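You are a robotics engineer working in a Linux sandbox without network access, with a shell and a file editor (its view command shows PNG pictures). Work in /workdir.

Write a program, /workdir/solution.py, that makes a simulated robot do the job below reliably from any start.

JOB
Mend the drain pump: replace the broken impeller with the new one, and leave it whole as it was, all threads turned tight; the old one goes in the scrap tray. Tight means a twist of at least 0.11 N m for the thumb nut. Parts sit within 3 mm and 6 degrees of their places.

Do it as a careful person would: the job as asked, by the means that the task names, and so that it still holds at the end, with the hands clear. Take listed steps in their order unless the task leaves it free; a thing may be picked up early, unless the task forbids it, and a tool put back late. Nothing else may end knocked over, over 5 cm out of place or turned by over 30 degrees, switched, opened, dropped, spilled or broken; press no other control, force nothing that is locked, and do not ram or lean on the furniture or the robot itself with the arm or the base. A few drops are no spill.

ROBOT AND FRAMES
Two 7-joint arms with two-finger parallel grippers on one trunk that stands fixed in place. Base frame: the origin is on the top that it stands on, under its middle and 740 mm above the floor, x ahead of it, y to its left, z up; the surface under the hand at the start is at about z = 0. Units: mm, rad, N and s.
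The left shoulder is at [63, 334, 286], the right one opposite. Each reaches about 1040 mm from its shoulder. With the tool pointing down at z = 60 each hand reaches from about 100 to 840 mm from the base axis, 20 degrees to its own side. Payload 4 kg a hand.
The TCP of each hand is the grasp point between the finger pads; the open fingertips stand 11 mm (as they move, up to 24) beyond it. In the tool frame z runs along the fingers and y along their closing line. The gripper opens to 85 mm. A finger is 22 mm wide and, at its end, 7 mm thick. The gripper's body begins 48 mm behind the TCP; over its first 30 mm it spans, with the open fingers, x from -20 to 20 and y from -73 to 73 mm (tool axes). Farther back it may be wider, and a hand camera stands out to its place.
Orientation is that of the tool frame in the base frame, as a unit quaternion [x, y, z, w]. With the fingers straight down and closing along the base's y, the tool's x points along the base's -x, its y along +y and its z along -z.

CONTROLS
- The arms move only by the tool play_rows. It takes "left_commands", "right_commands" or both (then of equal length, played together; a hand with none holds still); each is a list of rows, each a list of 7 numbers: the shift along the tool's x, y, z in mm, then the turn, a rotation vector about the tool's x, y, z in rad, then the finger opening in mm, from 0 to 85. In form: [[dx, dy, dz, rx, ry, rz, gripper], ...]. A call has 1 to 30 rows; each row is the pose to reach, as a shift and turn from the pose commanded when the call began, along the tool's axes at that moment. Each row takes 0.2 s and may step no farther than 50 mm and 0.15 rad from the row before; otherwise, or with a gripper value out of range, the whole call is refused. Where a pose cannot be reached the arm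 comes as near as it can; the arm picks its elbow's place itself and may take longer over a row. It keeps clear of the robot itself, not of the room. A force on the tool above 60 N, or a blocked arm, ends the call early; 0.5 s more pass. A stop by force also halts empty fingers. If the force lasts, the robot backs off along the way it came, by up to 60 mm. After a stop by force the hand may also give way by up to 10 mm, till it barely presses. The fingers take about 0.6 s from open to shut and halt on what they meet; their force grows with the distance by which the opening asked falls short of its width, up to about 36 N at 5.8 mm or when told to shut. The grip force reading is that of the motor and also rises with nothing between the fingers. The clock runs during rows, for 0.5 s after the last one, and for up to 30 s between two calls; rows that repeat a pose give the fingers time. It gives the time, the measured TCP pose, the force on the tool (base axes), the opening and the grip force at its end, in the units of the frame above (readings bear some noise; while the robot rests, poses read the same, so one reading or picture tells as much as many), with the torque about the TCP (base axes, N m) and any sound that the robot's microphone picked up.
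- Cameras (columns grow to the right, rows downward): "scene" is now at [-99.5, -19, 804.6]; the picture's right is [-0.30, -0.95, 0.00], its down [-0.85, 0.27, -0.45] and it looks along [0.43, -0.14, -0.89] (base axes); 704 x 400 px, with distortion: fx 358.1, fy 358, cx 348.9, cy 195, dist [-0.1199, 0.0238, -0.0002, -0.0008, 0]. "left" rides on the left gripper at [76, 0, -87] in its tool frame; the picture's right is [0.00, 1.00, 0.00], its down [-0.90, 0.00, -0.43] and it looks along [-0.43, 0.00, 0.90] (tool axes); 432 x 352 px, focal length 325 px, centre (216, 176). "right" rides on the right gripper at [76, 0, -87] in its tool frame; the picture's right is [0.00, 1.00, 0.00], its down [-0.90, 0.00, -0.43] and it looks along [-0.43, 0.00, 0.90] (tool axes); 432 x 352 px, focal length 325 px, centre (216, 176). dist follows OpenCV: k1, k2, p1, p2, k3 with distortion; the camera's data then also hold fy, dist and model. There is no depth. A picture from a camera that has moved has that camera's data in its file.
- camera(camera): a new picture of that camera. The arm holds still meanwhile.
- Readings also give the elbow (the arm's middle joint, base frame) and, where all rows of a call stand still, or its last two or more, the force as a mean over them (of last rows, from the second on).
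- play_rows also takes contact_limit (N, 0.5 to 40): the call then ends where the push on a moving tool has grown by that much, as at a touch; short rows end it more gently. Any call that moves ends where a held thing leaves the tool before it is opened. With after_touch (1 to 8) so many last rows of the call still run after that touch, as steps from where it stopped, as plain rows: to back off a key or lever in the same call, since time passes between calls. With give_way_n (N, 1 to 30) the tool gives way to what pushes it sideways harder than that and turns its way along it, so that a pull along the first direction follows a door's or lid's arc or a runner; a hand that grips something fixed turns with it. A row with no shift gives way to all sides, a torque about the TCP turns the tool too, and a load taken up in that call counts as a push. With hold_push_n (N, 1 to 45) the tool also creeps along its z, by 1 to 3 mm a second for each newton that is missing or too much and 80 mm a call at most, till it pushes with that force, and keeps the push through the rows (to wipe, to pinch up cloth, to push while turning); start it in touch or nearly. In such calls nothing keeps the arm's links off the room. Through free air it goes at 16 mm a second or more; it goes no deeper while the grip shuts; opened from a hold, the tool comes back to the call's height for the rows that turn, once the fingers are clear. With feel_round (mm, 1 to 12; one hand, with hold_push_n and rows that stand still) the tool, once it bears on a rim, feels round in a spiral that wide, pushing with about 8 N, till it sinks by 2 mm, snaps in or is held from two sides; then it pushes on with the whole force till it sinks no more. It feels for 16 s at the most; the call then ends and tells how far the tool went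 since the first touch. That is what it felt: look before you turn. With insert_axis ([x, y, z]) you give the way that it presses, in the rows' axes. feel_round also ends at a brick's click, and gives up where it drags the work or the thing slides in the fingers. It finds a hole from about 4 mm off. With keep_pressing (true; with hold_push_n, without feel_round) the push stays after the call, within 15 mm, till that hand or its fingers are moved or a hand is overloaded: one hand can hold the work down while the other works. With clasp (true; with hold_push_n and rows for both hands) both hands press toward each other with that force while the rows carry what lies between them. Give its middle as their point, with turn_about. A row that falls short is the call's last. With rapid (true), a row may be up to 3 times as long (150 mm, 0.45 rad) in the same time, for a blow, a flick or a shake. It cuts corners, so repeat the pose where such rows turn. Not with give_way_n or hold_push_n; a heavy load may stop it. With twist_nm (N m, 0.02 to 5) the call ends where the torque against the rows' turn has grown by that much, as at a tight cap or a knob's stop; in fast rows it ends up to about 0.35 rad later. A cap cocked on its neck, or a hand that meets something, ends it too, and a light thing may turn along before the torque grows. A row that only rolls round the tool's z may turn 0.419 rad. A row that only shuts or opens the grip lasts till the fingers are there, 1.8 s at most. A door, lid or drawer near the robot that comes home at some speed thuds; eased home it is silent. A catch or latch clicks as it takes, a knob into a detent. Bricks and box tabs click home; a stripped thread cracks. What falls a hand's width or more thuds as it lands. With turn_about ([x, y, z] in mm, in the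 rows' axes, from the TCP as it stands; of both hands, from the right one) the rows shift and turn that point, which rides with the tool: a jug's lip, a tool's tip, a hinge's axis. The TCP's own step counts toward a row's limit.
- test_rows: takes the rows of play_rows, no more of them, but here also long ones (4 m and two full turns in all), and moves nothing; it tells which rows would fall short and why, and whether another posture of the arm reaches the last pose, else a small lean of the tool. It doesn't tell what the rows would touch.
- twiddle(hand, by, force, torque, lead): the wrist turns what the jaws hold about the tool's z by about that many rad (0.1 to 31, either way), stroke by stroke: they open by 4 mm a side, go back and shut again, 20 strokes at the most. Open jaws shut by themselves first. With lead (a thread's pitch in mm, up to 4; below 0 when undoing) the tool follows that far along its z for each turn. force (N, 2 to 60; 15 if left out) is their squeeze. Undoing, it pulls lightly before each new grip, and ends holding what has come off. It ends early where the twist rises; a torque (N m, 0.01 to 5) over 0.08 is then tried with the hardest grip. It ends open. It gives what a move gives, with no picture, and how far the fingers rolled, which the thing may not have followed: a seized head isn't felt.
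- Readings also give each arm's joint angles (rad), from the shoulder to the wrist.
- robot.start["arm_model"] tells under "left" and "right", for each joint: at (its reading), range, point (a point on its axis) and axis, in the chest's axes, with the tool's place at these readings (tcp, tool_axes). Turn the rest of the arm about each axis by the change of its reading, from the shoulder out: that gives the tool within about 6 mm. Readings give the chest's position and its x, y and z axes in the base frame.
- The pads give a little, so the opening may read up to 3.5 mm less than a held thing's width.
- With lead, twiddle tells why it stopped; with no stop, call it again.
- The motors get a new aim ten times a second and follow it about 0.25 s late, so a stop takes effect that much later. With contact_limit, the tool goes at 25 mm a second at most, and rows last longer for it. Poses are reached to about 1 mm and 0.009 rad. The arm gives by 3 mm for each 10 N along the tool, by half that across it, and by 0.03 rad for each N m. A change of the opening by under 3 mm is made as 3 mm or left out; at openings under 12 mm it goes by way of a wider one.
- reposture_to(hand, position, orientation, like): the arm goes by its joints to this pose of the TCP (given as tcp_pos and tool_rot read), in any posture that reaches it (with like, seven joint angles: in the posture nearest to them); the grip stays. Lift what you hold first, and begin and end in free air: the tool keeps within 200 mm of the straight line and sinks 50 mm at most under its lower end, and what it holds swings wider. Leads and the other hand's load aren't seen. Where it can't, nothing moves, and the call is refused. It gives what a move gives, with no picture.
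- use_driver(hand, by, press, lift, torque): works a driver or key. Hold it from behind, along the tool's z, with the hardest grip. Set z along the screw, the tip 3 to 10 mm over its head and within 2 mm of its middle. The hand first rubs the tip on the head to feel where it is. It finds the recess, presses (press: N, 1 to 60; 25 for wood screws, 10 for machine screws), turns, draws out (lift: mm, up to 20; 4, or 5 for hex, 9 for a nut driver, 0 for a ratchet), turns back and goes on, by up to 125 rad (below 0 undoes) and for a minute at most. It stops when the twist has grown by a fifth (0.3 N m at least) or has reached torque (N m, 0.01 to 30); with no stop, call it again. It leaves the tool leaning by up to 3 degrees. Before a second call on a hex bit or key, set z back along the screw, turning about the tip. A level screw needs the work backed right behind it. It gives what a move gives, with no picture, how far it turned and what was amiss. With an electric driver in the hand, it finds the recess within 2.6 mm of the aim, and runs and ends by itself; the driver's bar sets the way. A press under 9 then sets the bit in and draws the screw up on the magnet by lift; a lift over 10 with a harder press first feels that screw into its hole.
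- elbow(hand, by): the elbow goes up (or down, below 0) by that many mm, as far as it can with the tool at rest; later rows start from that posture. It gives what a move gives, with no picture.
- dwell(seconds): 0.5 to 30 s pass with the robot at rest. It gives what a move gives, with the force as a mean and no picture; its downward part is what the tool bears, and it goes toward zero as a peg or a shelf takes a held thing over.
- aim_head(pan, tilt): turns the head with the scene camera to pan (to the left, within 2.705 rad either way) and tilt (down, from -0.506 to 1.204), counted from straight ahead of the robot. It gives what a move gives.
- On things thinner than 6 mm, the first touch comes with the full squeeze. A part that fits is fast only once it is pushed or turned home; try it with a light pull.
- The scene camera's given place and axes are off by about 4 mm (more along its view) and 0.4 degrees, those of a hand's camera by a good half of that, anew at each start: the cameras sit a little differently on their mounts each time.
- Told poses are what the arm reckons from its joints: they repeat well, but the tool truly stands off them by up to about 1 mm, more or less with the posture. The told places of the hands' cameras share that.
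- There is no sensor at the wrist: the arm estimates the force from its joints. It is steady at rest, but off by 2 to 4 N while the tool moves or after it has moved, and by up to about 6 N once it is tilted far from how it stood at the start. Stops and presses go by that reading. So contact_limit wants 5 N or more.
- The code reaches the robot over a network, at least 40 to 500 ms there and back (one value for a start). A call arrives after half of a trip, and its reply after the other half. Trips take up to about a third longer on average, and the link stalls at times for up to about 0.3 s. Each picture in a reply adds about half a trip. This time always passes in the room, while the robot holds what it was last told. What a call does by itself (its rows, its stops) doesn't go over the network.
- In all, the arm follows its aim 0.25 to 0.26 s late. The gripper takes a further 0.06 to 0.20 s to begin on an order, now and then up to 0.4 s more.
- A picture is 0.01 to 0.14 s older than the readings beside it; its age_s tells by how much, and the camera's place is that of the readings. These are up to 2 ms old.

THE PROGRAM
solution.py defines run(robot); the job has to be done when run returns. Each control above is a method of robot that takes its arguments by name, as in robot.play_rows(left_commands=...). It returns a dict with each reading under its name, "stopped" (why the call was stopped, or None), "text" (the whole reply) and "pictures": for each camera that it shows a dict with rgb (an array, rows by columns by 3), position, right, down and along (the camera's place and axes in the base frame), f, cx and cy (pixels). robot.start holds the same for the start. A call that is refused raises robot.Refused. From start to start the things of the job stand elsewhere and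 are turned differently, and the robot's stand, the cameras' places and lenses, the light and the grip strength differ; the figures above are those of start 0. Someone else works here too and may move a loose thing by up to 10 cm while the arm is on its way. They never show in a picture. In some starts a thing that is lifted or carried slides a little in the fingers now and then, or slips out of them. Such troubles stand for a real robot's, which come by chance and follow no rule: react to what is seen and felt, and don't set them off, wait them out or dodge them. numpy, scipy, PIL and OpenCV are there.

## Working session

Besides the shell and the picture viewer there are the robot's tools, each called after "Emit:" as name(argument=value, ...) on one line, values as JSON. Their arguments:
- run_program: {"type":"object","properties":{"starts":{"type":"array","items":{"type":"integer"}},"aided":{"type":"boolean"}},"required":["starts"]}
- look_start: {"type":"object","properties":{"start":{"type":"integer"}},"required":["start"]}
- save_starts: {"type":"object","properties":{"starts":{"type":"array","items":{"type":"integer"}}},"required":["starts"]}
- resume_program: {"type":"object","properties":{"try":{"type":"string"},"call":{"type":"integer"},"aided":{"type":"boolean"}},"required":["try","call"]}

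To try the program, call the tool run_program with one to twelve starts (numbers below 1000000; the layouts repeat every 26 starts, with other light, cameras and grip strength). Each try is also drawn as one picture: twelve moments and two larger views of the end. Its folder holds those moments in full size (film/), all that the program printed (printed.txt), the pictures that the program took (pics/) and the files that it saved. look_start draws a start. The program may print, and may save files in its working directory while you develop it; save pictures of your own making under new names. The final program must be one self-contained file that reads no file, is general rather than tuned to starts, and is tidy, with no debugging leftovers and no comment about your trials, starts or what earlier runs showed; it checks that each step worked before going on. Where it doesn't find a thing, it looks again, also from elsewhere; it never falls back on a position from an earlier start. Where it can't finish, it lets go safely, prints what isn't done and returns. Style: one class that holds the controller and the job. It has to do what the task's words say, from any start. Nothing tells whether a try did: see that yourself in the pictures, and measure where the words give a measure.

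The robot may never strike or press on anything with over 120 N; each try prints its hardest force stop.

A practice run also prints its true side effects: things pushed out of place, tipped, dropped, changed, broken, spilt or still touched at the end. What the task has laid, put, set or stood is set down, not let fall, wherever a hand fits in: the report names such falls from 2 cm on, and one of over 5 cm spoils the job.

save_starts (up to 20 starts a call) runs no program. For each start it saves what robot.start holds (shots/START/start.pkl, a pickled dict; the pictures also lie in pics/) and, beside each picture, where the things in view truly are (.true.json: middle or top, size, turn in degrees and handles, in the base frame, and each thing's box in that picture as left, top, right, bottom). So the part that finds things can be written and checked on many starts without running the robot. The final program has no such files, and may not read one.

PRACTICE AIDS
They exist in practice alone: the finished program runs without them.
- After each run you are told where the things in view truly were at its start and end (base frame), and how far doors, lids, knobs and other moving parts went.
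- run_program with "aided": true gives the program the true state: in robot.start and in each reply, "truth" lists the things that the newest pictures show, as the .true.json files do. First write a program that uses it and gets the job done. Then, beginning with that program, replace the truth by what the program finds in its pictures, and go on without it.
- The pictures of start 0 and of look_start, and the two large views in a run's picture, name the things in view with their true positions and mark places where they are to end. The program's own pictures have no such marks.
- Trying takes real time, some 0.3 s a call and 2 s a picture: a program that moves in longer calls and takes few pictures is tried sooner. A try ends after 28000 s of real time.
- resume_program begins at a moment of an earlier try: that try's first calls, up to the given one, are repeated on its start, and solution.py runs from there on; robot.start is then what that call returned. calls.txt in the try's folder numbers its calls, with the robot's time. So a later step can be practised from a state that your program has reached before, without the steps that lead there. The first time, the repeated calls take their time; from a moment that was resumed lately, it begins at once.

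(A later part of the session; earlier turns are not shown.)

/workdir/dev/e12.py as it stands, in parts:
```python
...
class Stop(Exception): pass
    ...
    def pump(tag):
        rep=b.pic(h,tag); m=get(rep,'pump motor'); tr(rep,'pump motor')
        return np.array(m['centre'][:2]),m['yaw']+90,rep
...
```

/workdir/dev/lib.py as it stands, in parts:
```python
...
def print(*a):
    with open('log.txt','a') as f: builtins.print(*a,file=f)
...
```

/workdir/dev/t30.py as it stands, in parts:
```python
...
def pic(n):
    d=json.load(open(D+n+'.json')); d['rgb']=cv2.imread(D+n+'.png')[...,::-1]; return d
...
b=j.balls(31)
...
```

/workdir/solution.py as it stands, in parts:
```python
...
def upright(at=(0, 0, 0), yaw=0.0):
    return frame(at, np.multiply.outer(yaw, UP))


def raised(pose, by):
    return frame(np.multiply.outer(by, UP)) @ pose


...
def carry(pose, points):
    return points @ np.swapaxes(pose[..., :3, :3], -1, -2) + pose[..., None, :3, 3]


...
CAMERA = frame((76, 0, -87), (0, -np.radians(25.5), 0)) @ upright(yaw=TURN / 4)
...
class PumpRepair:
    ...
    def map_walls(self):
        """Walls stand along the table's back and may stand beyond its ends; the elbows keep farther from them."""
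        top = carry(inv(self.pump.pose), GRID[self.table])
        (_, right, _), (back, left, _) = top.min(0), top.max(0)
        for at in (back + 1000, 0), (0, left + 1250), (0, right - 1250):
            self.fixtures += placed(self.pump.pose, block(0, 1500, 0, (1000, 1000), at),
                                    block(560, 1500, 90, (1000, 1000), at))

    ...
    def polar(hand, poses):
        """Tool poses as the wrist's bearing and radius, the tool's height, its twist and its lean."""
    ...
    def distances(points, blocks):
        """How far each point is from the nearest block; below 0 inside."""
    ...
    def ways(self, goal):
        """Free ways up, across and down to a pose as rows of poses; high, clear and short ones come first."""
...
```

View /workdir/dev/a.png

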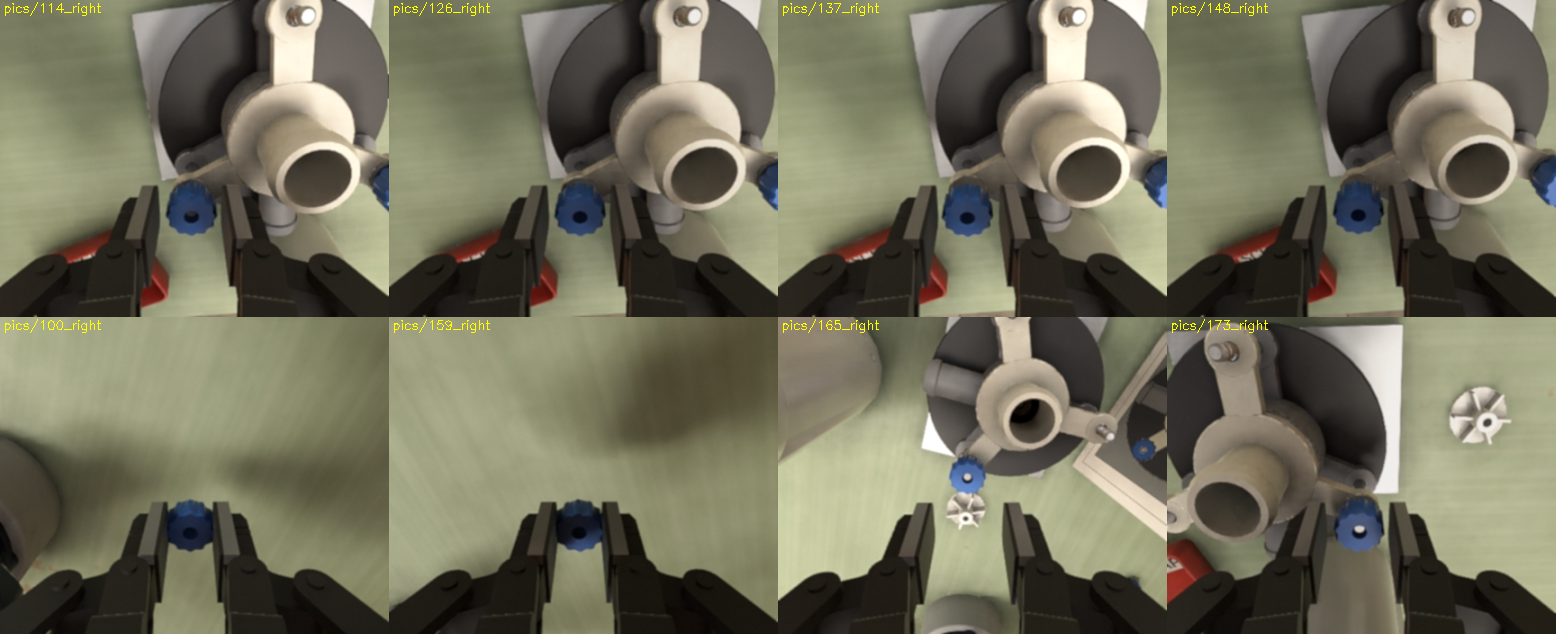

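```bash
cd /workdir/dev; cat >> t30.py <<'E'
def tool(n_):
    d=pic(n_); T=np.eye(4); T[:3]=np.c_[d['right'],d['down'],d['along'],d['position']]; return T@inv(CAMERA)
j.pump.pose=upright((184,240,0),np.radians(-45)); j.map_walls()
def at(T):
    j.reading['right_tcp_pos']=T[:3,3]; j.reading['right_tool_rot']=Rotation.from_matrix(T[:3,:3]).as_quat(); j.reading['right_gripper_width']=31; j.grip=31
    q=list(j.reading['right_joint angles']); q[6]=j.polar('right',T)[3]-np.pi; j.reading['right_joint angles']=q
for a,z in ((raised(tool('155_right'),22),tool('159_right')),(tool('159_right'),tool('165_right'))):
    at(a)
    for W in j.ways(z)[:2]:
        pts=carry(W,b[:,:3]); dt=(j.distances(pts,true)-b[:,3]); df=(j.distances(pts,fitted)-b[:,3]); i,k=np.unravel_index(dt.argmin(),dt.shape)
        print('way: least to true %.0f, fitted %.0f'%(dt.min(),df.min()),'at',W[i,:3,3].round(),'ball',b[k])
E
python t30.py | tail -4; cd /workdir; md5sum solution.py dev/solution_034.py
```

```text
way: least to true -0, fitted 2 at [210. -41. 158.] ball [ 74. -10. -90.  14.]
way: least to true 0, fitted 2 at [210. -41. 157.] ball [ 74. -10. -90.  14.]
way: least to true -1, fitted 2 at [210. -40. 161.] ball [ 74. -10. -90.  14.]
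way: least to true -1, fitted 2 at [210. -41. 161.] ball [ 74. -10. -90.  14.]
ed58dd80c7ed33d2ff26afc64f51a39f  solution.py
ed58dd80c7ed33d2ff26afc64f51a39f  dev/solution_034.py
```

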